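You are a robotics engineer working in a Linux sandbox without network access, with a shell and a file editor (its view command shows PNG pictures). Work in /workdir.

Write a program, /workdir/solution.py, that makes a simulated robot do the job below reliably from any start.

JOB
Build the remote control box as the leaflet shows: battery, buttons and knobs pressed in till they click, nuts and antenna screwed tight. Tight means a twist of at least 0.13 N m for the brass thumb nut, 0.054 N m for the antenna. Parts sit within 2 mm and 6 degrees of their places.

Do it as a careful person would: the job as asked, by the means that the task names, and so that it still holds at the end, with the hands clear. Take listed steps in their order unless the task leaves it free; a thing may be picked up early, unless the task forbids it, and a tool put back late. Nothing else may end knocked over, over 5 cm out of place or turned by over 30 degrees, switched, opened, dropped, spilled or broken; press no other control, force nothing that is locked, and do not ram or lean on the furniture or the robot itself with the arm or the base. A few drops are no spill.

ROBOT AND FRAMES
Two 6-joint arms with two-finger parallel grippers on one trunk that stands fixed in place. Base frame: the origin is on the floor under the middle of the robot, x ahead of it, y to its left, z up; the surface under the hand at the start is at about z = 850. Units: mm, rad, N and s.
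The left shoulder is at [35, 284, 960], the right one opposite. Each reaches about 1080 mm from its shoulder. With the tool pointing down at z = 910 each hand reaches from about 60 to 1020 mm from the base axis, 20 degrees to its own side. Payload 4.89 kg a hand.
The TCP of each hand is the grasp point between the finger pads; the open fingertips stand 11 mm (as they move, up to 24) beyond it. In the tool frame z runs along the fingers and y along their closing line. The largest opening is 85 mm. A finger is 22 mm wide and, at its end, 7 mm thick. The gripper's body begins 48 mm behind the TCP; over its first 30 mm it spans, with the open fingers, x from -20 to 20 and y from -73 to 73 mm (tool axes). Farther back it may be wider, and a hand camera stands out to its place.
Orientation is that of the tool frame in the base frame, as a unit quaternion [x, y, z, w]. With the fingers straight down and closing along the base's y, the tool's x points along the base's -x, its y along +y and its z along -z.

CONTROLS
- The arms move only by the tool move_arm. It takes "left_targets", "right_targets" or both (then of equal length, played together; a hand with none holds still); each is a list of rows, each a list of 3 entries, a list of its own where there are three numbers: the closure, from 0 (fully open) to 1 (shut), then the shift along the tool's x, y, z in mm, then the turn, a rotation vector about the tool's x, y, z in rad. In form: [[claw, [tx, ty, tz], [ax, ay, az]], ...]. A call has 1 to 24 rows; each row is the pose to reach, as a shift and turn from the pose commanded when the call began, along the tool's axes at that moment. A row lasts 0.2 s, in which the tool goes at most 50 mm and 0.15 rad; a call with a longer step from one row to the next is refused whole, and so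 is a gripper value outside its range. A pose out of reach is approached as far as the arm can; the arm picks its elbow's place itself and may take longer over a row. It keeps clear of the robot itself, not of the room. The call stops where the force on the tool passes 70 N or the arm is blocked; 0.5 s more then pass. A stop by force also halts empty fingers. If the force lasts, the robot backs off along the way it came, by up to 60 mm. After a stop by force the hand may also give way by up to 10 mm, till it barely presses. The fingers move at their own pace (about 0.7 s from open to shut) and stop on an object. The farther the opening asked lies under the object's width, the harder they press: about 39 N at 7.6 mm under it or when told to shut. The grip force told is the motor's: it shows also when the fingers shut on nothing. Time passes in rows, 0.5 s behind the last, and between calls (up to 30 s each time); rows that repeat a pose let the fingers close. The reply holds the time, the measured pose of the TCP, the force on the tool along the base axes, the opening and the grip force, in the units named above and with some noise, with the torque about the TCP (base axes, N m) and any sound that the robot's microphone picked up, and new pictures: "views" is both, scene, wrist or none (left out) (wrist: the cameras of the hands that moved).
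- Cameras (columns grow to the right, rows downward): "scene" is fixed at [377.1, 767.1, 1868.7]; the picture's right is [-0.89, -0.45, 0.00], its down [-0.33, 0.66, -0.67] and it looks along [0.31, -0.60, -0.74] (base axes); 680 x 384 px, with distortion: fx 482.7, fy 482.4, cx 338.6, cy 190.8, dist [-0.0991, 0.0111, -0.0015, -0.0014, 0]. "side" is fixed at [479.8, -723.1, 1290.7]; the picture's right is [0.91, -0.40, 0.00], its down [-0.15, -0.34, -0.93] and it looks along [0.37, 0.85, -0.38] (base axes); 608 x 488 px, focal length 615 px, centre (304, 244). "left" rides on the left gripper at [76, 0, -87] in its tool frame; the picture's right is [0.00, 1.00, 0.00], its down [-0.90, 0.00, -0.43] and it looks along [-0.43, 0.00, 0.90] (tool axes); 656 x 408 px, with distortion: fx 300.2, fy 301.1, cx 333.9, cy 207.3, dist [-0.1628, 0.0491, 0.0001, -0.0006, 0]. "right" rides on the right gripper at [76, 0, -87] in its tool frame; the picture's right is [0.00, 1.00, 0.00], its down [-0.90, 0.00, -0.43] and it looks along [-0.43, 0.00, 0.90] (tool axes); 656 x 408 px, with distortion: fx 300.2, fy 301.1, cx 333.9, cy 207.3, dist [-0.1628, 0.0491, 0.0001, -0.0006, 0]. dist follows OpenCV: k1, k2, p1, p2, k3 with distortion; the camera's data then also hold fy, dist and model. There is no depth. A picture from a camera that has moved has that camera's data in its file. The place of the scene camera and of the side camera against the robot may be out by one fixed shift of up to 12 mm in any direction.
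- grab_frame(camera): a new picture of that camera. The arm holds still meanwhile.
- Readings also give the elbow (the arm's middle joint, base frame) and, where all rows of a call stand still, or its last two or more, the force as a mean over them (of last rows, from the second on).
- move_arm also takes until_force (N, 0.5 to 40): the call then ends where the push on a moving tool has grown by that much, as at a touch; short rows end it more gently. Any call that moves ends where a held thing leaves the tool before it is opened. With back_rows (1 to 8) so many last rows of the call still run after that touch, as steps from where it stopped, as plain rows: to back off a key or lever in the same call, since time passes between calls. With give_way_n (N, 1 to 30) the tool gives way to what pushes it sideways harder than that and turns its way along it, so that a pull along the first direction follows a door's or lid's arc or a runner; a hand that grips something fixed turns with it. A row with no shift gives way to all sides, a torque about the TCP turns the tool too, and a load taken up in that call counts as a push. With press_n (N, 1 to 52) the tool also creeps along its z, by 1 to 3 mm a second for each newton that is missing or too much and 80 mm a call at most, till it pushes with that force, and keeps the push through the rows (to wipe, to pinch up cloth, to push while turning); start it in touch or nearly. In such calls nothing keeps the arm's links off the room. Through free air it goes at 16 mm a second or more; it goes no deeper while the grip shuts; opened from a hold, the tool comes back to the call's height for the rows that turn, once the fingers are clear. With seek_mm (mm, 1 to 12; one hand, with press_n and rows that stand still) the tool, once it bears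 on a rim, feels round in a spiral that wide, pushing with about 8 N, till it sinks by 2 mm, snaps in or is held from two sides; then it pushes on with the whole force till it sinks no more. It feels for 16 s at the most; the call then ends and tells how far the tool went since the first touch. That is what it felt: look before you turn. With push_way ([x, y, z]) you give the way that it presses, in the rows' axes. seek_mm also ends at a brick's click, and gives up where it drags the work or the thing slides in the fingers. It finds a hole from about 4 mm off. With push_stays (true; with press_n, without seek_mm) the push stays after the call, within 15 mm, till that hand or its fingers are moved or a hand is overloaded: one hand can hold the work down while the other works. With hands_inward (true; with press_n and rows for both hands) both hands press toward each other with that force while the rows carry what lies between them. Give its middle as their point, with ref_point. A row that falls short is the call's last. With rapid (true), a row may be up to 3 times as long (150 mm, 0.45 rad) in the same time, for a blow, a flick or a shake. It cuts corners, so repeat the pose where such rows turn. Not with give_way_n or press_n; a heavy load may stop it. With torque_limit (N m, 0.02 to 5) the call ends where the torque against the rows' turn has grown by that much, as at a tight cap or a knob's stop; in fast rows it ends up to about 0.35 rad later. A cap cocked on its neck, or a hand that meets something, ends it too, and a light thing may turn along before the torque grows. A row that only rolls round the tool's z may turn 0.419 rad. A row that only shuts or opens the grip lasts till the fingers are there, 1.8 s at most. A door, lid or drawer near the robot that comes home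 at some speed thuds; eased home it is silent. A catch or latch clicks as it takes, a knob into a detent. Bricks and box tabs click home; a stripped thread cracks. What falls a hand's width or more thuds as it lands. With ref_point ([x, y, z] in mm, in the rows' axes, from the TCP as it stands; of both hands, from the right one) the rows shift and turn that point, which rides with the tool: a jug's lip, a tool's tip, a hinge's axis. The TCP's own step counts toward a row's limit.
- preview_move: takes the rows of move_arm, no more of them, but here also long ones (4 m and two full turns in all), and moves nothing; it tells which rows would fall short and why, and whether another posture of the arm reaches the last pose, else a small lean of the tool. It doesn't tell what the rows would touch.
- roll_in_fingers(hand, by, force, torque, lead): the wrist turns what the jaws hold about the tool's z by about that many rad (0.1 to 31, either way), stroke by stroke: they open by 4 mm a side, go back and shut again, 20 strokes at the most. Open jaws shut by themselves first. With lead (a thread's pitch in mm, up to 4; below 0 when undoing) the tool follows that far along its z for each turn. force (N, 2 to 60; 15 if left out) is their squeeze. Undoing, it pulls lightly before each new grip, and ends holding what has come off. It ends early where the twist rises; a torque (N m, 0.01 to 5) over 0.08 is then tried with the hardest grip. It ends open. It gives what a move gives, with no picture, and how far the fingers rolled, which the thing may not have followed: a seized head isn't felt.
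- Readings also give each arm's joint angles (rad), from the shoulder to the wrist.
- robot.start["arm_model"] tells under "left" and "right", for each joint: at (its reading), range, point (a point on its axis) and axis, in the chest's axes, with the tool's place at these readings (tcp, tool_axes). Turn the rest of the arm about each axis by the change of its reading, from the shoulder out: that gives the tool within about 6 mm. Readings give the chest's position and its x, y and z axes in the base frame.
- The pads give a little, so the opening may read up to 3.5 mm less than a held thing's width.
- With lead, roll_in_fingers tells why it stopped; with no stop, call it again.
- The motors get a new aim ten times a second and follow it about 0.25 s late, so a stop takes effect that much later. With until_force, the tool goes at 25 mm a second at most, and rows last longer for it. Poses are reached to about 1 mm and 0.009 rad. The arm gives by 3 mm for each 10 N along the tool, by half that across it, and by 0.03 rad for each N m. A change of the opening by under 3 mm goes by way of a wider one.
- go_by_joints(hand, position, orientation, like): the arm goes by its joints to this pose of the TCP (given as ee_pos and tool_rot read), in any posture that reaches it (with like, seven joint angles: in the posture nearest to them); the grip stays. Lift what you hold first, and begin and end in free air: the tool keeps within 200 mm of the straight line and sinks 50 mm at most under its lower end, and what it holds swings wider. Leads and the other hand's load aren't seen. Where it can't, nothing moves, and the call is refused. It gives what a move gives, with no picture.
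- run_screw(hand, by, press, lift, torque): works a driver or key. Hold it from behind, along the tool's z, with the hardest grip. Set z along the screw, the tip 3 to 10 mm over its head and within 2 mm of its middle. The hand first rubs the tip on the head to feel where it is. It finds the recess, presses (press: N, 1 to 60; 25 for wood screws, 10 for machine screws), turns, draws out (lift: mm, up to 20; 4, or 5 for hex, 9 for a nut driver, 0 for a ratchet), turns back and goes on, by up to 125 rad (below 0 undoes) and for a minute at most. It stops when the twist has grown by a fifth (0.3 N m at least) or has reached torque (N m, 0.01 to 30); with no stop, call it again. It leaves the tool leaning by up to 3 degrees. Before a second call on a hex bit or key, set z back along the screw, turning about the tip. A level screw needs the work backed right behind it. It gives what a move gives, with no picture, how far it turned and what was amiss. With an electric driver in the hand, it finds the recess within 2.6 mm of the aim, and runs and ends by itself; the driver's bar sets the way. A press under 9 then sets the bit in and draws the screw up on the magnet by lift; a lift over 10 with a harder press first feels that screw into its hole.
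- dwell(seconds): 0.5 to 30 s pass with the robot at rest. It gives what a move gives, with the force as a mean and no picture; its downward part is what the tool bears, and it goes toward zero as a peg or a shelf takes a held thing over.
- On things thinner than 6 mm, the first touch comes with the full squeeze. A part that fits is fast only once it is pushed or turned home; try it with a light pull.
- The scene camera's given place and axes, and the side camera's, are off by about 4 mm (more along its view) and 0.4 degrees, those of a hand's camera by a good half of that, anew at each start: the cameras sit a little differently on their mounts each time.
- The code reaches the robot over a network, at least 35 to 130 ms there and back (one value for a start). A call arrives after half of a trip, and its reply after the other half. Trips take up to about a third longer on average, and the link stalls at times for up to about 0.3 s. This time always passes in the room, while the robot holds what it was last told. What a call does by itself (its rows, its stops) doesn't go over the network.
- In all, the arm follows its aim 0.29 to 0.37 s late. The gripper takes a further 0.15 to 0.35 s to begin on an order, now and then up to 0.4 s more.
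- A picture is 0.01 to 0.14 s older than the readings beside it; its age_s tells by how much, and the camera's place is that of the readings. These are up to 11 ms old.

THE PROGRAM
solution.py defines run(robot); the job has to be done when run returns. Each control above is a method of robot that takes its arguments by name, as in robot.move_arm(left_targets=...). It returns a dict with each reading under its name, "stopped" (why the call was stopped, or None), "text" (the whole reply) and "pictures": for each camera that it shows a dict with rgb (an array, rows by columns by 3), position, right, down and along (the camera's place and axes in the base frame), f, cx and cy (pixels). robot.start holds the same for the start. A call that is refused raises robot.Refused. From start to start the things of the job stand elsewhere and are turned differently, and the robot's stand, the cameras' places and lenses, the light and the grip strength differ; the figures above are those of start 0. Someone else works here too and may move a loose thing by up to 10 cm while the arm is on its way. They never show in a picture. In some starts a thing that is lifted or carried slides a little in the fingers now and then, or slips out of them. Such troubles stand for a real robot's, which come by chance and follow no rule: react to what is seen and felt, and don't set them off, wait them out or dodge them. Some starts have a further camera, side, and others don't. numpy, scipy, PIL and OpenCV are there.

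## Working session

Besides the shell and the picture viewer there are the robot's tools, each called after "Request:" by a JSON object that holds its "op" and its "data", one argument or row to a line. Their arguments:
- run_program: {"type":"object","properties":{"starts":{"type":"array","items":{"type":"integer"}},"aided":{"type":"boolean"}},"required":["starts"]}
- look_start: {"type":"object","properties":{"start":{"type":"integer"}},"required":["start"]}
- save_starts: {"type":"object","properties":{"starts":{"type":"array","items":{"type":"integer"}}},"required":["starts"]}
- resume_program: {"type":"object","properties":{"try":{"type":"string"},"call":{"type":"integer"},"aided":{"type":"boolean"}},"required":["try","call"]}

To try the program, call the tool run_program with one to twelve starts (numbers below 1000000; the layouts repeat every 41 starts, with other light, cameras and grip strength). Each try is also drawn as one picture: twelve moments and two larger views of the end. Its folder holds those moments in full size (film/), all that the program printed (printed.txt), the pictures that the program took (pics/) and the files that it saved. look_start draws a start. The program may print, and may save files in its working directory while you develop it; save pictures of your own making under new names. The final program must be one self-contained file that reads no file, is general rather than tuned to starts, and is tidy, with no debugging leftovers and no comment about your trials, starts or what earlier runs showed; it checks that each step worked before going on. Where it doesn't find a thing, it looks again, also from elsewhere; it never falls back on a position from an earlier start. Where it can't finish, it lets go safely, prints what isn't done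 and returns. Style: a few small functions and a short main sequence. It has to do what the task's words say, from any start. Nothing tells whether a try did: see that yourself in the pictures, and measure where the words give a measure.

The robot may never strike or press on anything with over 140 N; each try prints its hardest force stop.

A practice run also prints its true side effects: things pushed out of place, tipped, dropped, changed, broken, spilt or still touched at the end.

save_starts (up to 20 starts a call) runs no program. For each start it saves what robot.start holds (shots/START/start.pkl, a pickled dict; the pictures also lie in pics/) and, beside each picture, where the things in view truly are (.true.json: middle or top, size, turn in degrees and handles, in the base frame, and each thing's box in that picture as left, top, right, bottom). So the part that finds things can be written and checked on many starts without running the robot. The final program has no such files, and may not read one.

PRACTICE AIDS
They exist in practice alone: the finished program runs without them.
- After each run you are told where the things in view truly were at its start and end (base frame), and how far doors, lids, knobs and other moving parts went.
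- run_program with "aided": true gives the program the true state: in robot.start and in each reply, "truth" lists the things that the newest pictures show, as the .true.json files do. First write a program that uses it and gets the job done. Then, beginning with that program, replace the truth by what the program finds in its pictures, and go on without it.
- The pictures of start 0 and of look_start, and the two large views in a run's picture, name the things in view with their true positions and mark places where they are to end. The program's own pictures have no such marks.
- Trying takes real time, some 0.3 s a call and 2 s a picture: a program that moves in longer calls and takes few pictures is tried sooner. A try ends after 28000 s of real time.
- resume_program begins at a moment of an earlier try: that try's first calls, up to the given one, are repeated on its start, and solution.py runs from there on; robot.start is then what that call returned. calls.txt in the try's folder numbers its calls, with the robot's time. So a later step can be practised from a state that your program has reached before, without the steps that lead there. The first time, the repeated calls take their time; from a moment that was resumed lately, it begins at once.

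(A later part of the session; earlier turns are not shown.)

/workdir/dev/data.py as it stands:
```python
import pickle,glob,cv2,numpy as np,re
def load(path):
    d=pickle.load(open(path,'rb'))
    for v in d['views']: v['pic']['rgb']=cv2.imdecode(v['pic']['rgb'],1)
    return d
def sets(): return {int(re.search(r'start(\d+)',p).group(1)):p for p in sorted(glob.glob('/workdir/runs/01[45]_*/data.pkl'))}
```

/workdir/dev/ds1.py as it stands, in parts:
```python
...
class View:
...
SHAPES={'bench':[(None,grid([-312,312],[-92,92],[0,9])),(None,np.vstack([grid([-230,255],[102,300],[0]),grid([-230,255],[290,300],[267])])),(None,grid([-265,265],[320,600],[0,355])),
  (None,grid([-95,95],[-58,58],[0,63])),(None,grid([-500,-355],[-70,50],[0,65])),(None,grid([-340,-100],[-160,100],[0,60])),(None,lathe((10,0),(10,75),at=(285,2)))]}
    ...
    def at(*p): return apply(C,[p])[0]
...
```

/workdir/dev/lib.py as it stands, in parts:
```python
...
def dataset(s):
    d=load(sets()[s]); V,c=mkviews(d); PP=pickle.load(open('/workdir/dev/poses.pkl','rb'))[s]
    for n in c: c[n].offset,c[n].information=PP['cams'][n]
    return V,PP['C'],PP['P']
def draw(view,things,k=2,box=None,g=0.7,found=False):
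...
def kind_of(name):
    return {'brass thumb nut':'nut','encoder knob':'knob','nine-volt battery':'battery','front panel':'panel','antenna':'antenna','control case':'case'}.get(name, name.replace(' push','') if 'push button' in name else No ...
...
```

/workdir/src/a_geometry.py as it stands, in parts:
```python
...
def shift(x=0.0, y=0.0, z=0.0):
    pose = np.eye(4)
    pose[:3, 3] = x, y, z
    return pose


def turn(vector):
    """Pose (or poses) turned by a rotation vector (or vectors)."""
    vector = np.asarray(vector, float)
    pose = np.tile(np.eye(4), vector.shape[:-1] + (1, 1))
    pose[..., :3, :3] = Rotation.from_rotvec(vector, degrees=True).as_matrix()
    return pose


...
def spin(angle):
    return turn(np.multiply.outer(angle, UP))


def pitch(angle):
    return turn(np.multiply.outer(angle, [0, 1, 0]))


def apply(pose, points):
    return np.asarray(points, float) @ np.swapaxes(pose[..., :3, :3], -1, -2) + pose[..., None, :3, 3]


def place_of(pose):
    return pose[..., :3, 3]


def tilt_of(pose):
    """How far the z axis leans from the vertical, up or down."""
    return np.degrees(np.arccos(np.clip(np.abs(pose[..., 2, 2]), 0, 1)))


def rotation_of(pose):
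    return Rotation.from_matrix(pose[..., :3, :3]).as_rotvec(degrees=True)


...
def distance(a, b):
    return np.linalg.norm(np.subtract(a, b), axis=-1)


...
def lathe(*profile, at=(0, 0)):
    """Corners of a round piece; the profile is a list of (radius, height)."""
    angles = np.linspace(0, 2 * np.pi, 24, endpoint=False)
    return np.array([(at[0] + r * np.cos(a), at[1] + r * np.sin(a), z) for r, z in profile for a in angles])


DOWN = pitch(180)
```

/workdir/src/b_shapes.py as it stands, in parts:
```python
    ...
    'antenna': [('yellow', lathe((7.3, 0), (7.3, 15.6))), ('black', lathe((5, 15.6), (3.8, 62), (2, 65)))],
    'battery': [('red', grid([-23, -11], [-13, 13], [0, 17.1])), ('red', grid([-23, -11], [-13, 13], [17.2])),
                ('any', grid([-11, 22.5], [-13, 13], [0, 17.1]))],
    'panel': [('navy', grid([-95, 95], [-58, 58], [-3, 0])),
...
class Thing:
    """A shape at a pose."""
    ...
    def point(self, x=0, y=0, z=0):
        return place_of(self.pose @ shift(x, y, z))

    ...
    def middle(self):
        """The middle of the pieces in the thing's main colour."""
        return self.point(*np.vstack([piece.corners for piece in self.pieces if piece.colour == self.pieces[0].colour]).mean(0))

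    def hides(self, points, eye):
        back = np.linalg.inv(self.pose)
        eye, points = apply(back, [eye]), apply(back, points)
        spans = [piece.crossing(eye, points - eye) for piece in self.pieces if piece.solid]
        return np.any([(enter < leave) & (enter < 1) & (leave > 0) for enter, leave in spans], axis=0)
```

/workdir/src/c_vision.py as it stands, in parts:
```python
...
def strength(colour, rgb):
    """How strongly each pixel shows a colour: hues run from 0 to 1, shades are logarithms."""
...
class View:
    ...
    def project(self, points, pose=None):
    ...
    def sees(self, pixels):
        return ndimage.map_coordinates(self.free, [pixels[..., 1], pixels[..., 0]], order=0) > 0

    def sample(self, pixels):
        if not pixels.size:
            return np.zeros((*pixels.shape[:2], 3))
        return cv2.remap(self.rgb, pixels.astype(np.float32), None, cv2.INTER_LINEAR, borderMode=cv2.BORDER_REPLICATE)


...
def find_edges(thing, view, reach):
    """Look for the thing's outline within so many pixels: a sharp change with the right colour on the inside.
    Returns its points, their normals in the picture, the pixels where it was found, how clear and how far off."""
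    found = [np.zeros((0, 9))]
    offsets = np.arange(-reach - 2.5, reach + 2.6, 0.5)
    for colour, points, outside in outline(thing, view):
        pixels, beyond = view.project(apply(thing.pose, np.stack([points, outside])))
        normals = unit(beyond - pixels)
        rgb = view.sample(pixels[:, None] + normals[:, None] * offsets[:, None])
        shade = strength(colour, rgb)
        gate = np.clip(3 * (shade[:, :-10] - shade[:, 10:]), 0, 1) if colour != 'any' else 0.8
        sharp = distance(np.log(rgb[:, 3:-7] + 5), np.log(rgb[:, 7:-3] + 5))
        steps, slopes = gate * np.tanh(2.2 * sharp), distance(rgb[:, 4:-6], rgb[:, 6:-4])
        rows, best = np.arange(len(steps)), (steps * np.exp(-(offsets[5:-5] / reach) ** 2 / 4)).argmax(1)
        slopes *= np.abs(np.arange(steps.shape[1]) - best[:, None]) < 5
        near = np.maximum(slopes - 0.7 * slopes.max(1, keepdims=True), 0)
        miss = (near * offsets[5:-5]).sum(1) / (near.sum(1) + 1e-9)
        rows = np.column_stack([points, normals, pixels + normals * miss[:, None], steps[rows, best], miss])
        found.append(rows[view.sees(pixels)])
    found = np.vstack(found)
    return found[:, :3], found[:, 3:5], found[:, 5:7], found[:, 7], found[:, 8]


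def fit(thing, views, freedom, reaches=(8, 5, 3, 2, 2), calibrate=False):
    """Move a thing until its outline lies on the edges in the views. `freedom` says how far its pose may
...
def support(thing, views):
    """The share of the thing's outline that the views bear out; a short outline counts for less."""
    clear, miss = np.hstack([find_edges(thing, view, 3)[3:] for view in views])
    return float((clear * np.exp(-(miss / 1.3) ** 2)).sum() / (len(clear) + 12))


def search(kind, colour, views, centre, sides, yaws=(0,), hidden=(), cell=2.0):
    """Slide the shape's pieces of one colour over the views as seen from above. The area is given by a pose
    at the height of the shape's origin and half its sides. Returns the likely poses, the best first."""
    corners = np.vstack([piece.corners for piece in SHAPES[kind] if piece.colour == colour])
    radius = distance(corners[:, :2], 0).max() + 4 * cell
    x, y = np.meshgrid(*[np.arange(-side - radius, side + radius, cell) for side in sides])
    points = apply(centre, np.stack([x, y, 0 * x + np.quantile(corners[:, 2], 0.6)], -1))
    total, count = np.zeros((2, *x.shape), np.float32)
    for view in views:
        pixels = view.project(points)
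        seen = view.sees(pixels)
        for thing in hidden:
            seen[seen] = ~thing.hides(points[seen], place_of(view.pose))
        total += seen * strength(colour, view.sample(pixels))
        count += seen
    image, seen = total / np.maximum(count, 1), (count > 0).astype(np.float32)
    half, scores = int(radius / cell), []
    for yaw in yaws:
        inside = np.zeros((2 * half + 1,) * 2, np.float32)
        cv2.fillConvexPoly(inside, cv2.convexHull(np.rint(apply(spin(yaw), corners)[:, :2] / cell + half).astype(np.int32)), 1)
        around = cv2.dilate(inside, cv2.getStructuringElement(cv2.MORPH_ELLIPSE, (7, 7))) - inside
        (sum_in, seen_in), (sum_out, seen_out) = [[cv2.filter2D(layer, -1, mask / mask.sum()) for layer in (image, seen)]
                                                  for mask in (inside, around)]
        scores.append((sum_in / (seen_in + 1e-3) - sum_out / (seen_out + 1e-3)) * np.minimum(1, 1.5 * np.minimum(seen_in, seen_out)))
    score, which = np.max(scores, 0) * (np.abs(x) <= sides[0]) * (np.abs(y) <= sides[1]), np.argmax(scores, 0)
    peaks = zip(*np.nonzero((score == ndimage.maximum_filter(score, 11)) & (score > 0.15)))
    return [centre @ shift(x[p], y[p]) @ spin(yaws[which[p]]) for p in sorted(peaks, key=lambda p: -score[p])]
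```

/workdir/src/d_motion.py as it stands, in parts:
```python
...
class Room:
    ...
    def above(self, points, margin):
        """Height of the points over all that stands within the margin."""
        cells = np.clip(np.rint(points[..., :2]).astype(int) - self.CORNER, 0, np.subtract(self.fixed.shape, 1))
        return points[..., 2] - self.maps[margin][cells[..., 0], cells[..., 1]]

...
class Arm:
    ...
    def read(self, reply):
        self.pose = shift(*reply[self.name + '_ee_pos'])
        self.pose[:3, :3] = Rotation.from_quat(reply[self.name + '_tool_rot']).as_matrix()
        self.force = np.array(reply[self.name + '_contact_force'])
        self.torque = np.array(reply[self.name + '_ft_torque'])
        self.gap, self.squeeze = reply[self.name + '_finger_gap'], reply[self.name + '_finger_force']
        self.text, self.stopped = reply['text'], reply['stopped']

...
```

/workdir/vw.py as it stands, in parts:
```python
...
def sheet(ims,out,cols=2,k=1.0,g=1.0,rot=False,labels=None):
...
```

View /workdir/v/a.png

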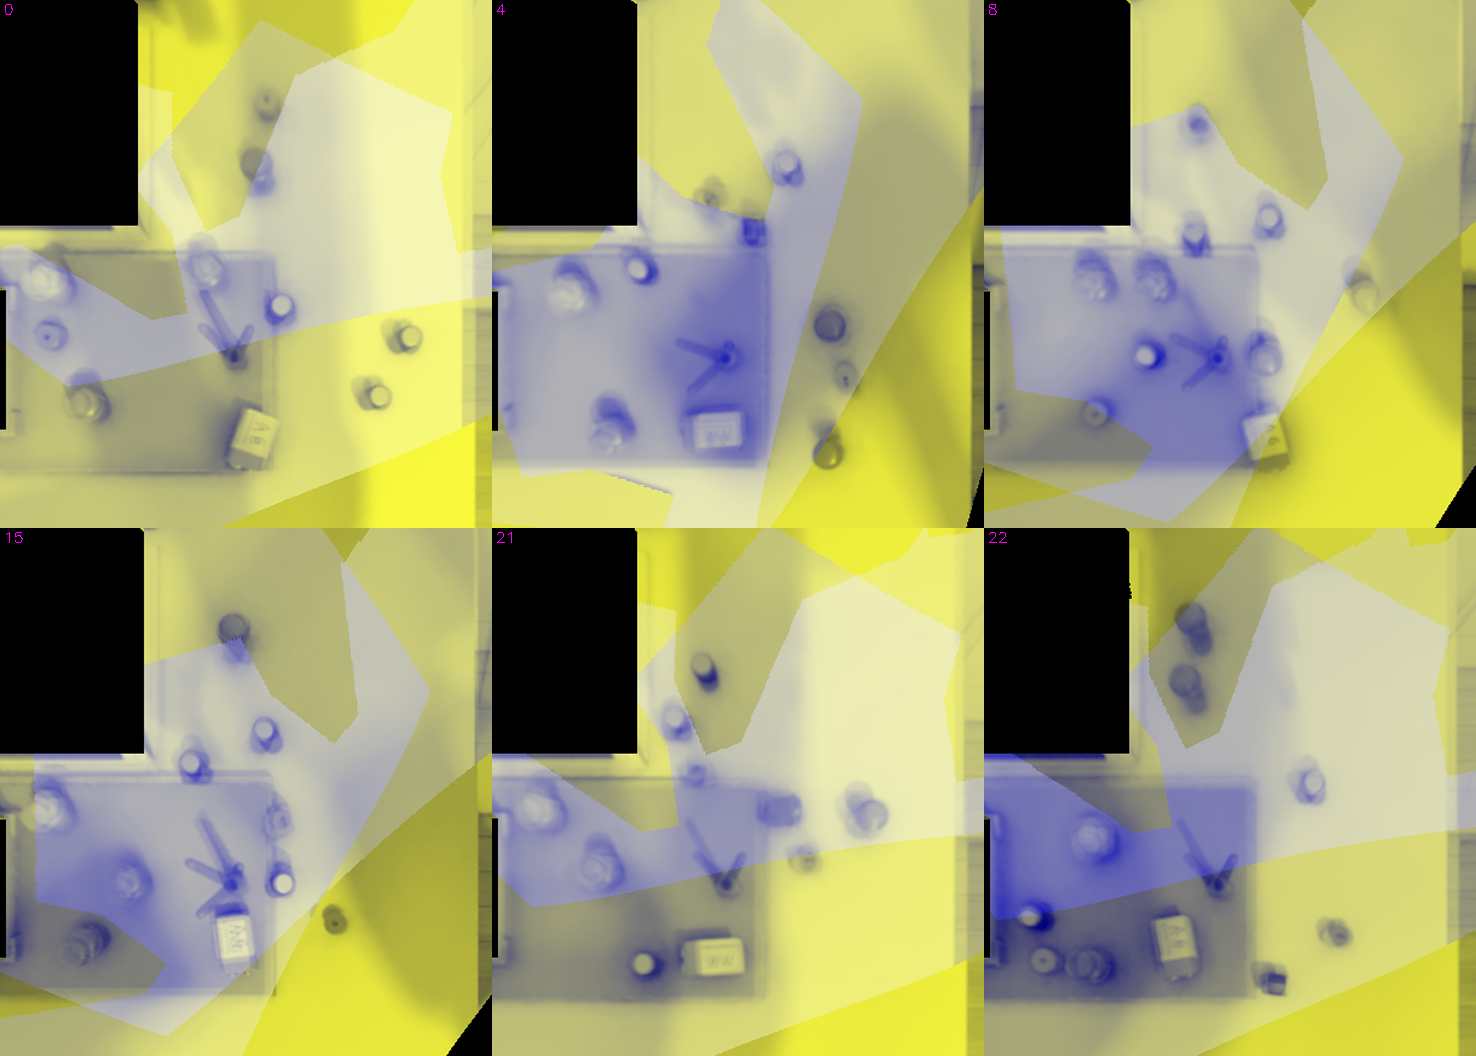

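```bash
cd /workdir && python - <<'E'
s=open('/workdir/src/c_vision.py').read()
i=s.index('def search(')
s=s[:i]+'''class Mosaic:
    """Views redrawn as seen from above. The area is given by a pose and half its sides. `floor` lifts its
    points to the surface of interest; what lies behind the `hidden` things is left out."""

    def __init__(self, views, centre, sides, cell, floor=None, hidden=()):
        self.centre, self.cell = centre, cell
        self.x, self.y = np.meshgrid(*[np.arange(-side, side, cell) for side in sides])
        points = apply(centre, np.stack([self.x, self.y, 0 * self.x], -1))
        if floor:
            points[..., 2] = floor(points)
        self.layers = []
        for view in views:
            pixels = view.project(points)
            shown = np.ones(points[::4, ::4].shape[:2], np.uint8)
            for thing in hidden:
                shown[thing.hides(points[::4, ::4], place_of(view.pose))] = 0
            shown = cv2.resize(cv2.erode(shown, None), self.x.shape[::-1], interpolation=cv2.INTER_NEAREST)
            self.layers.append((view.sample(pixels), view.sees(pixels) * shown.astype(np.float32)))

    def search(self, kind, colour, yaws=(0,), rim=6, least=0.15):
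        """Poses where the shape's pieces of this colour stand out against a rim around them, the best first."""
        corners = np.vstack([piece.corners for piece in SHAPES[kind] if piece.colour == colour])
        count = sum(seen for _, seen in self.layers)
        image = sum(strength(colour, rgb) * seen for rgb, seen in self.layers) / np.maximum(count, 1)
        half, scores = int((distance(corners[:, :2], 0).max() + rim) / self.cell) + 1, []
        for yaw in yaws:
            inside = np.zeros((2 * half + 1,) * 2, np.float32)
            cv2.fillConvexPoly(inside, cv2.convexHull(np.rint(apply(spin(yaw), corners)[:, :2] / self.cell + half).astype(np.int32)), 1)
            around = cv2.dilate(inside, disc(round(rim / self.cell))) - inside
            sums, seen = [np.array([cv2.filter2D(layer, -1, mask / mask.sum(), borderType=cv2.BORDER_CONSTANT) for mask in (inside, around)])
                          for layer in (image, np.minimum(count, 1))]
            scores.append(np.subtract(*(sums / (seen + 1e-3))) * np.clip(2 * seen.min(0) - 0.5, 0, 1))
        score, which = np.max(scores, 0), np.argmax(scores, 0)
        peaks = zip(*np.nonzero((score == ndimage.maximum_filter(score, int(16 / self.cell))) & (score > least)))
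        return [self.centre @ shift(self.x[p], self.y[p]) @ spin(yaws[which[p]]) for p in sorted(peaks, key=lambda p: -score[p])]
'''
s=s.replace("offsets = np.arange(-reach - 2.5, reach + 2.6, 0.5)","offsets = np.arange(-reach - 2, reach + 2.1, 0.5)").replace("shade[:, :-10] - shade[:, 10:]","shade[:, :-8] - shade[:, 8:]").replace("rgb[:, 3:-7]","rgb[:, 2:-6]").replace("rgb[:, 7:-3]","rgb[:, 6:-2]").replace("rgb[:, 4:-6], rgb[:, 6:-4]","rgb[:, 3:-5], rgb[:, 5:-3]").replace("offsets[5:-5]","offsets[4:-4]")
open('/workdir/src/c_vision.py','w').write(s)
s=open('/workdir/src/a_geometry.py').read()
s=s.replace('''DOWN = pitch(180)''','''def disc(radius):
    return cv2.getStructuringElement(cv2.MORPH_ELLIPSE, (2 * radius + 1,) * 2)


DOWN = pitch(180)''')
open('/workdir/src/a_geometry.py','w').write(s)
E
cat > /tmp/rec.py <<'E'
PARTS=['battery','nut','antenna','knob']+[c+' button' for c in RINGS]
def postures(kind,place,leans):
    if kind=='battery': turns=spin(np.arange(0,360,30)) if leans==[0] else np.array([spin(y)@turn([a,b,0]) for y in range(0,360,30) for a,b in((25,0),(-25,0),(0,25),(0,-25))])
    else: turns=[spin(y)@pitch(l) for l in leans for y in (range(0,360,45) if l else [0])]
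    th=[Thing(kind,t) for t in turns]
    return [t.at(shift(*(place-t.middle))@t.pose) for t in th]
def recognise(colour,place,views,floor):
    kinds=[k for k in PARTS if SHAPES[k][0].colour==colour]
    best=[]
    for k in kinds:
        for t in postures(k,place,[0]):
            t.pose[2,3]=floor(t.point())
            f=fit(t,views,[6,6,0,0,0,20*(k=='battery')]); f.standing=True
            best.append((support(f,views)+0.05,f))
    if max(b[0] for b in best)<0.62:
      for k in kinds:
        for t in postures(k,place,[40,90]):
            t.pose[2,3]+=floor(t.middle)-apply(t.pose,t.corners)[:,2].min()
            f=fit(t,views,[6,6,6,20,20,20*(k=='battery')]); f.standing=False
            best.append((support(f,views),f))
    return max(best,key=lambda b:b[0])
def scan(views,centre,sides,hidden,floor,log=False):
    found=[]; M=Mosaic(views,centre,sides,1,lambda p:floor(p)+15,hidden)
    for kind,colour,rim,least in [('red button','red',6,.2),('green button','green',6,.2),('blue button','blue',6,.2),('yellow button','yellow',6,.3),('nut','yellow',6,.2),('knob','light',2,.25),('knob','dark',6,.7)]:
        for pose in M.search(kind,colour,rim=rim,least=least)[:6]:
            place=place_of(pose).copy(); place[2]=floor(place)+12
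            if any(distance(place[:2],t.middle[:2])<14 for s,t in found if s>0.4): continue
            found.append(recognise(SHAPES[kind][0].colour,place,views,floor)); found[-1][1].by=colour
    return found
E
cat > /tmp/c.py <<'E'
exec(open('/workdir/dev/lib.py').read()); exec(open('/tmp/rec.py').read())
mode=sys.argv[1]
for s in map(int,sys.argv[2:]):
    V,C,P=dataset(s); t0=time.time()
    L=[t for v in V for t in v.truth if 'leaflet' in t['name']][0]
    l=apply(np.linalg.inv(C),[L['centre']])[0]
    hidden=[Thing('leaflet',C@shift(l[0],0,0)@LEAFLET),Thing('case',C),Thing('panel',P),Thing('furniture',C)]
    def floor(p):
        q=apply(np.linalg.inv(C),p.reshape(-1,3)); return np.where((abs(q[:,0])<312)&(abs(q[:,1])<92),859.,850.).reshape(p.shape[:-1])
    if mode=='s':
        vs=[v for v in V if v.tag=='survey']
        F=scan(vs,C@shift(300,70,0),(205,230),hidden,floor)
        T={(t['name'],tuple(t['centre'])):t for v in vs for t in v.truth if kind_of(t['name']) in PARTS}
    else:
        F=[];T={}; tags=[]
        for v in V:
            if isinstance(v.tag,tuple) and v.tag not in tags: tags.append(v.tag)
        for tag in tags:
            vs=[v for v in V if v.tag==tag]
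            t=min([t for t in vs[-1].truth if t['name']==tag[0]],key=lambda t:distance(t['centre'],tag[1])); T[len(T)]=t
            F+=scan(vs,shift(*t['centre']),(28,28),hidden,floor)
    print('==',s,round(time.time()-t0,1))
    used=set(); out=[]
    for t in T.values():
        k=kind_of(t['name']); c=[(sc,f) for sc,f in F if distance(apply(f.pose,[f.corners.min(0)/2+f.corners.max(0)/2])[0],t['centre'])<12]
        if not c: print('  MISSING',k,t['centre']); continue
        sc,f=max(c,key=lambda x:x[0]); used|={id(x[1]) for x in c}
        e=distance(apply(f.pose,[f.corners.min(0)/2+f.corners.max(0)/2])[0],t['centre'])
        out.append(f"{k[:3]} {sc:.2f}"+(f" KIND {f.kind}" if f.kind!=k else '')+(f" e{e:.1f}" if e>2 else '')+(f" t{tilt_of(f.pose):.0f}/{t['tilt']}" if t['tilt'] or not f.standing else ''))
    print('  ','; '.join(out))
    print('   false',[(f.kind,f.by,round(sc,2),apply(np.linalg.inv(C),[f.point()])[0].astype(int).tolist()) for sc,f in F if id(f) not in used and sc>0.2])
E
cat > /tmp/rc.sh <<'E'
export OMP_NUM_THREADS=1 OPENBLAS_NUM_THREADS=1; cd /workdir; python /tmp/c.py $1 0 3 4 8 14 > /tmp/o1 2>&1 & python /tmp/c.py $1 15 21 22 27 30 > /tmp/o2 2>&1; wait; cat /tmp/o1 /tmp/o2
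E
bash /tmp/rc.sh s; bash /tmp/rc.sh c
```

```text
== 0 9.9
   bat 0.69 e2.9; nut 0.70; nut 0.66 e2.0; gre 0.62; yel 0.78; red 0.79; blu 0.81; kno 0.77; kno 0.79; kno 0.70; ant 0.75
   false [('knob', 'light', 0.25, [299, -49, 8])]
== 3 8.6
   bat 0.74; nut 0.65; nut 0.73; gre 0.77; yel 0.70; red 0.72; blu 0.68 t80/83; kno 0.76; kno 0.81; kno 0.67; ant 0.72
   false [('knob', 'light', 0.23, [384, -49, 9])]
== 4 17.2
   bat 0.66 e2.4; nut 0.56; nut 0.69; gre 0.58; yel 0.74; red 0.73; blu 0.61; kno 0.75 t87/86; kno 0.65; kno 0.79; ant 0.66
   false [('knob', 'dark', 0.43, [489, 72, 11])]
== 8 19.7
   bat 0.67 t25/25; nut 0.62; nut 0.62; gre 0.66; yel 0.65; red 0.78; blu 0.65; kno 0.74; kno 0.71; kno 0.53 e6.0 t59/27; ant 0.72
   false [('knob', 'light', 0.23, [285, 101, 6]), ('knob', 'light', 0.21, [315, -43, 9])]
== 14 20.8
  MISSING knob [982.0, 70.0, 867.0]
  MISSING antenna [647.0, -173.0, 892.0]
   bat 0.56 e2.2 t15/0; nut 0.63; nut 0.65; gre 0.60; yel 0.68; red 0.66 e2.2; blu 0.67; kno 0.65 e2.2; kno 0.60 t2/0
   false []
== 15 17.4
   bat 0.72 e2.2; nut 0.60 e2.2 t41/50; nut 0.66; gre 0.49; yel 0.77; red 0.72; blu 0.66; kno 0.75; kno 0.70 t26/25; kno 0.81; ant 0.69
   false [('knob', 'light', 0.31, [278, -32, 9]), ('knob', 'light', 0.25, [286, -20, 18])]
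== 21 15.3
   bat 0.73 e2.6; nut 0.53 t21/19; nut 0.65; gre 0.51 t51/83; yel 0.71; red 0.69; blu 0.68; kno 0.72; kno 0.71; kno 0.48; ant 0.69
   false [('knob', 'light', 0.24, [271, -34, 20]), ('knob', 'light', 0.27, [295, -65, 27])]
== 22 12.9
   bat 0.76; nut 0.64; nut 0.69; gre 0.41; yel 0.69; red 0.71; blu 0.65; kno 0.62; kno 0.62 t72/90; kno 0.76; ant 0.73
   false [('knob', 'light', 0.26, [238, -28, 11]), ('knob', 'light', 0.21, [248, -37, 9])]
== 27 23.3
   bat 0.69 e2.4 t18/0; nut 0.62 e2.5 t6/0; nut 0.63; gre 0.71; yel 0.75; red 0.77; blu 0.69; kno 0.73; kno 0.72; kno 0.66; ant 0.74
   false [('knob', 'light', 0.23, [368, -28, 11]), ('knob', 'light', 0.34, [396, -17, 0])]
== 30 21.2
   bat 0.57 t20/21; nut 0.66; nut 0.66; gre 0.68; yel 0.79; red 0.77; blu 0.61 e2.7 t15/0; kno 0.72; kno 0.87; kno 0.76; ant 0.73
   false []
== 0 18.4
   kno 0.78; kno 0.79; kno 0.60; nut 0.44 t88/0; blu 0.56; bat 0.72 e2.5; ant 0.65; red 0.61; gre 0.45; yel 0.71; nut 0.72
   false [('knob', 'light', 0.21, [315, 30, 13]), ('knob', 'light', 0.22, [296, -45, 8])]
== 3 30.6
   yel 0.42; kno 0.87; red 0.60; blu 0.65 t83/83; gre 0.67; kno 0.78; kno 0.80; ant 0.65; bat 0.70 e2.1; nut 0.68; nut 0.53
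   false [('knob', 'light', 0.22, [277, 18, 26]), ('knob', 'light', 0.26, [281, -3, 26]), ('knob', 'light', 0.2, [255, -33, 17])]
== 4 12.6
   kno 0.78; kno 0.71 t89/86; nut 0.64; gre 0.43 e2.8 t33/0; nut 0.64; blu 0.58; kno 0.70; ant 0.57; yel 0.68; bat 0.74 e2.5; red 0.66
   false [('knob', 'light', 0.21, [290, 93, 10]), ('knob', 'light', 0.27, [202, 87, 14]), ('knob', 'dark', 0.45, [207, 85, 8]), ('knob', 'dark', 0.34, [157, 79, 19]), ('knob', 'light', 0.24, [292, -63, 8])]
== 8 32.8
  MISSING antenna [612.0, -279.0, 892.0]
   nut 0.63 t4/0; yel 0.49; kno 0.80; kno 0.62 t27/27; blu 0.54; gre 0.58; bat 0.64 t23/25; red 0.68; kno 0.51; nut 0.62
   false [('knob', 'light', 0.22, [255, 101, 9]), ('knob', 'light', 0.21, [287, 101, 8]), ('knob', 'light', 0.22, [261, 115, -1])]
== 14 18.4
  MISSING antenna [647.0, -173.0, 892.0]
   red 0.62; gre 0.64; kno 0.58; bat 0.62; kno 0.69; nut 0.56; nut 0.68; blu 0.60; yel 0.68; kno 0.45
   false [('knob', 'light', 0.22, [313, 40, 6]), ('knob', 'light', 0.22, [-141, 77, 11])]
== 15 22.8
   blu 0.36 e10.2; kno 0.80; nut 0.66 t49/50; kno 0.66; nut 0.71; kno 0.61 t29/25; ant 0.69; bat 0.71 e2.2; red 0.68; yel 0.67; gre 0.38
   false [('knob', 'light', 0.27, [229, 92, 15]), ('knob', 'light', 0.22, [267, 92, 13]), ('knob', 'light', 0.29, [285, -34, 23]), ('knob', 'dark', 0.39, [281, -26, 8]), ('knob', 'light', 0.23, [273, -24, 17])]
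== 21 30.8
   blu 0.52; nut 0.61; gre 0.31 e2.3 t24/83; ant 0.58; bat 0.69 e2.1; kno 0.80; nut 0.61 t17/19; kno 0.81; kno 0.47; red 0.53; yel 0.71
   false []
== 22 18.7
  MISSING antenna [680.0, -215.0, 892.0]
   nut 0.65; kno 0.80; kno 0.62 t88/90; blu 0.62; red 0.58; bat 0.70; yel 0.71; gre 0.49; nut 0.57; kno 0.47
   false [('knob', 'light', 0.21, [332, -71, 8]), ('knob', 'light', 0.22, [302, 16, 4]), ('knob', 'light', 0.21, [240, -34, 9]), ('knob', 'light', 0.2, [250, -36, 10])]
== 27 19.3
   nut 0.64; yel 0.65; kno 0.80; bat 0.58 e2.4 t1/0; kno 0.69; ant 0.64; gre 0.58; blu 0.62; kno 0.75; red 0.68; nut 0.69
   false [('knob', 'light', 0.22, [405, -9, 11]), ('knob', 'light', 0.28, [377, -4, 19]), ('knob', 'light', 0.2, [292, 74, 20]), ('knob', 'light', 0.21, [278, 18, 24])]
== 30 19.8
  MISSING antenna [612.0, -138.0, 892.0]
   red 0.59; blu 0.45; nut 0.67; nut 0.63; kno 0.80; bat 0.69 e2.0 t22/21; gre 0.58; yel 0.74; kno 0.71; kno 0.72
   false [('knob', 'light', 0.24, [302, -63, 12])]
```

```bash
cd /workdir && cat > /tmp/f.py <<'E'
exec(open('/workdir/dev/lib.py').read())
for s in sets():
    V,C,P=dataset(s)
    vs=[v for v in V if isinstance(v.tag,tuple) and 'battery' in v.tag[0]]
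    t=[t for t in vs[-1].truth if 'nine' in t['name']][0]
    if t['tilt']: continue
    th=Thing('battery',shift(*t['centre'][:2],t['foot_top_z'][0])@spin(t['yaw']))
    f=fit(th,vs,[3,3,0,0,0,3]); print(s,place_of(np.linalg.inv(th.pose)@f.pose),rotation_of(np.linalg.inv(th.pose)@f.pose))
E
python /tmp/f.py
cat > /tmp/rec.py <<'E'
PARTS=['battery','nut','antenna','knob']+[c+' button' for c in RINGS]
def rested(kind,turned,place,floor):
    t=Thing(kind,turned); t.pose=shift(*(place-t.middle))@turned
    t.pose[2,3]+=floor(t.middle)-apply(t.pose,t.corners)[:,2].min()
    return t
def recognise(colour,place,views,floor):
    kinds=[k for k in PARTS if SHAPES[k][0].colour==colour]
    best=[]
    edge=np.ptp(floor(place+lathe((18,0))))>3
    for lean in (0,85,35):
        for k in kinds:
            yaws=range(0,360,30) if lean or k=='battery' else [0]
            if lean==85 and k=='battery': continue
            for y in yaws:
                t=rested(k,spin(y)@pitch(lean*(0.3 if k=='battery' else 1)),place,floor)
                free={0:[6,6,0,0,0,20],85:[.5,6,6,20,1.5,0],35:[6,6,6,20,20,20]}[lean]
                if k!='battery': free[5]=0
                f=fit(t,views,free); f.standing=lean==0
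                best.append((support(f,views)-{0:0,85:0.04,35:0.05 if edge else 0.15}[lean],f))
        if max(b[0] for b in best)>0.62: break
    best.sort(key=lambda b:-b[0])
    best[0][1].second=max([b[0] for b in best if b[1].kind!=best[0][1].kind or b[1].pose[:3,2]@best[0][1].pose[:3,2]<0.94]+[0])
    return best[0]
def scan(views,centre,sides,hidden,floor,log=False):
    found=[]; M=Mosaic(views,centre,sides,1,lambda p:floor(p)+15,hidden)
    for kind,colour,rim,least in [('red button','red',6,.2),('green button','green',6,.2),('blue button','blue',6,.2),('yellow button','yellow',6,.3),('nut','yellow',6,.08),('knob','light',2,.25),('knob','dark',6,.7)]:
        for pose in M.search(kind,colour,rim=rim,least=least)[:6]:
            place=place_of(pose).copy(); place[2]=floor(place)+12
            if any(distance(place[:2],t.middle[:2])<14 for s,t in found if s>0.3): continue
            found.append(recognise(SHAPES[kind][0].colour,place,views,floor)); found[-1][1].by=colour
    return found
E
sed -i 's/{k\[:3\]} {sc:.2f}"/{k[:3]} {sc:.2f}"+(f"({f.second:.2f})" if sc-f.second<0.1 else "")/; s/and sc>0.2\]/and sc>0.27]/' /tmp/c.py;  bash /tmp/rc.sh s; bash /tmp/rc.sh c
```

```text
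0 [ 2.62 -0.48 -0.  ] [-0.    0.   -0.52]
14 [ 0.77  0.43 -0.  ] [-0.   -0.   -0.45]
15 [ 2.05 -1.22  0.  ] [ 0.    0.   -0.45]
21 [ 2.3   0.11 -0.  ] [ 0.   -0.   -0.36]
22 [ 1.5  -0.19 -0.  ] [-0.    0.   -0.15]
27 [ 1.92  0.08 -0.  ] [ 0.  -0.  -0.2]
3 [ 2.26 -0.06  0.  ] [-0.    0.   -0.47]
4 [ 2.68  0.1  -0.  ] [ 0.   -0.    0.22]
== 0 20.7
   bat 0.64 e2.9; nut 0.65; nut 0.61 e2.0; gre 0.57; yel 0.73; red 0.74; blu 0.76; kno 0.72; kno 0.74; kno 0.65; ant 0.70
   false []
== 3 28.6
   bat 0.69; nut 0.60; nut 0.68; gre 0.72; yel 0.65; red 0.67; blu 0.60 t86/83; kno 0.71; kno 0.76; kno 0.62; ant 0.67
   false [('antenna', 'yellow', 0.27, [490, 64, 7])]
== 4 54.6
   bat 0.61 e2.4; nut 0.51; nut 0.64; gre 0.53(0.43); yel 0.69; red 0.68; blu 0.56; kno 0.67 t87/86; kno 0.60 t4/0; kno 0.74; ant 0.61
   false [('knob', 'dark', 0.39, [489, 72, 10])]
== 8 59.3
   bat 0.59 t18/25; nut 0.57(0.49); nut 0.57; gre 0.61; yel 0.60; red 0.73; blu 0.60; kno 0.69; kno 0.66; kno 0.41(0.39) e4.7 t58/27; ant 0.67
   false []
== 14 55.9
  MISSING knob [982.0, 70.0, 867.0]
   bat 0.49; nut 0.58; nut 0.60; gre 0.55; yel 0.63; red 0.61 e2.2; blu 0.62; kno 0.60 e2.2; kno 0.56 t2/0; ant 0.60
   false []
== 15 41.6
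   bat 0.67 e2.2; nut 0.54(0.44) e2.1 t42/50; nut 0.61; gre 0.44(0.37); yel 0.72; red 0.67; blu 0.61; kno 0.70; kno 0.66 t26/25; kno 0.76; ant 0.64
   false [('nut', 'yellow', 0.29, [489, 56, 9])]
== 21 41.8
   bat 0.68 e2.6; nut 0.48(0.39) t18/19; nut 0.60; gre 0.48(0.39) t85/83; yel 0.66; red 0.64; blu 0.63; kno 0.67; kno 0.66; kno 0.43; ant 0.64
   false []
== 22 34.9
   bat 0.71; nut 0.59; nut 0.64; gre 0.36(0.28); yel 0.64; red 0.66; blu 0.60(0.50); kno 0.57; kno 0.56(0.51) t87/90; kno 0.71; ant 0.68
   false []
== 27 34.8
   bat 0.57 e2.4; nut 0.53; nut 0.58; gre 0.66; yel 0.70; red 0.72; blu 0.64; kno 0.68; kno 0.67; kno 0.61; ant 0.69
   false [('knob', 'light', 0.3, [390, -20, 10])]
== 30 32.4
   bat 0.30 e6.8 t8/21; nut 0.61; nut 0.61; gre 0.63; yel 0.74; red 0.72; blu 0.55; kno 0.67; kno 0.82; kno 0.71; ant 0.68
   false []
== 0 30.6
   kno 0.73; kno 0.74; kno 0.55; nut 0.48 t2/0; blu 0.51; bat 0.67 e2.5; ant 0.60; red 0.56; gre 0.40; yel 0.66; nut 0.67
   false []
== 3 50.8
   yel 0.37; kno 0.82; red 0.55; blu 0.58 t86/83; gre 0.62; kno 0.73; kno 0.75; ant 0.60; bat 0.65 e2.1; nut 0.63; nut 0.48
   false []
== 4 43.7
   kno 0.73; kno 0.66 t87/86; nut 0.59; gre 0.37(0.28); nut 0.59; blu 0.53; kno 0.65; ant 0.52; yel 0.63; bat 0.69 e2.5; red 0.61
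   false [('knob', 'dark', 0.27, [205, 84, 5])]
== 8 49.6
   nut 0.49 t3/0; yel 0.44; kno 0.75; kno 0.57 t28/27; blu 0.49; gre 0.53; ant 0.52; bat 0.57 t19/25; red 0.63; kno 0.46; nut 0.57
   false []
== 14 31.1
   red 0.57; gre 0.59; kno 0.53; bat 0.57; ant 0.53; kno 0.64; nut 0.51; nut 0.63; blu 0.55; yel 0.63; kno 0.40(0.33)
   false []
== 15 46.1
   blu 0.31(0.24) e10.2; kno 0.75; nut 0.62 t49/50; kno 0.61; nut 0.66; kno 0.55 t28/25; ant 0.64; bat 0.66 e2.2; red 0.63; yel 0.62; gre 0.33
   false []
== 21 49.1
   blu 0.47; nut 0.56; gre 0.26(0.23) t85/83; ant 0.53; bat 0.64 e2.1; kno 0.75; nut 0.57 t17/19; kno 0.76; kno 0.42; red 0.48; yel 0.66
   false []
== 22 48.7
   nut 0.60; kno 0.75; kno 0.52(0.51) t87/90; ant 0.51; blu 0.57; red 0.53; bat 0.65; yel 0.66; gre 0.44; nut 0.52; kno 0.42
   false []
== 27 31.1
   nut 0.59; yel 0.60; kno 0.75; bat 0.51; kno 0.64; ant 0.59; gre 0.53; blu 0.57; kno 0.70; red 0.63; nut 0.64
   false []
== 30 26.5
   red 0.54; blu 0.40; nut 0.62; nut 0.58; kno 0.75; ant 0.59; bat 0.52 e2.1 t16/21; gre 0.53; yel 0.69; kno 0.66; kno 0.67
   false []
```

```bash
cd /workdir && sed -i "s/grid(\[-23, -11\], \[-13, 13\]/grid([-21, -9], [-13, 13]/g; s/grid(\[-11, 22.5\]/grid([-9, 24.2]/" src/b_shapes.py && cat > /tmp/g.py <<'E'
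exec(open('/workdir/dev/lib.py').read()); exec(open('/tmp/rec.py').read())
ims=[];lab=[]
for s in sets():
    V,C,P=dataset(s)
    w=np.array([np.median((v.raw.astype(float)+.1)/(v.rgb+.1),axis=(0,1)) for v in V]); 
    print(s,'left',w[:7].min(0),w[:7].max(0),'right',w[7:].min(0),w[7:].max(0))
    def floor(p):
        q=apply(np.linalg.inv(C),p.reshape(-1,3)); return np.where((abs(q[:,0])<312)&(abs(q[:,1])<92),859.,850.).reshape(p.shape[:-1])
    for name in ('green','yellow'):
      if (name=='green' and s in (21,15,4,0)) or (name=='yellow' and s in(3,8)):
        vs=[v for v in V if isinstance(v.tag,tuple) and name in v.tag[0]]
        sc,f=recognise(name,np.array(vs[0].tag[1]),vs,floor)
        for v in vs: ims.append(draw(v,[f],k=4.5,box=(80,80),found=True)); lab.append(s)
sheet(ims,'v/a.png',cols=4,labels=lab)
E
python /tmp/g.py
```

```text
30 left [1.   1.   0.98] [1.01 1.01 1.  ] right [1.07 0.99 0.88] [1.12 1.   0.94]
0 left [0.97 1.   1.01] [0.98 1.01 1.03] right [0.96 1.   0.99] [1.   1.02 1.04]
14 left [1.1  1.   0.86] [1.12 1.01 0.89] right [1.01 1.01 0.93] [1.04 1.03 0.97]
15 left [1.04 1.   0.93] [1.06 1.02 0.95] right [1.01 1.   0.93] [1.03 1.02 0.99]
21 left [1.05 1.01 0.91] [1.07 1.03 0.93] right [1.01 1.01 0.91] [1.06 1.03 0.97]
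22 left [1.02 1.   0.95] [1.02 1.02 0.97] right [1.01 1.01 0.93] [1.04 1.02 0.98]
27 left [1.03 1.   0.96] [1.04 1.01 0.98] right [1.   0.99 0.95] [1.04 1.   0.99]
3 left [1.05 1.02 0.9 ] [1.06 1.03 0.93] right [1.04 1.02 0.9 ] [1.07 1.03 0.94]
4 left [0.97 1.02 0.98] [1.   1.03 1.  ] right [0.98 1.02 0.95] [1.02 1.03 1.  ]
8 left [1.05 1.   0.91] [1.08 1.01 0.94] right [1.01 1.   0.93] [1.04 1.02 0.99]
```

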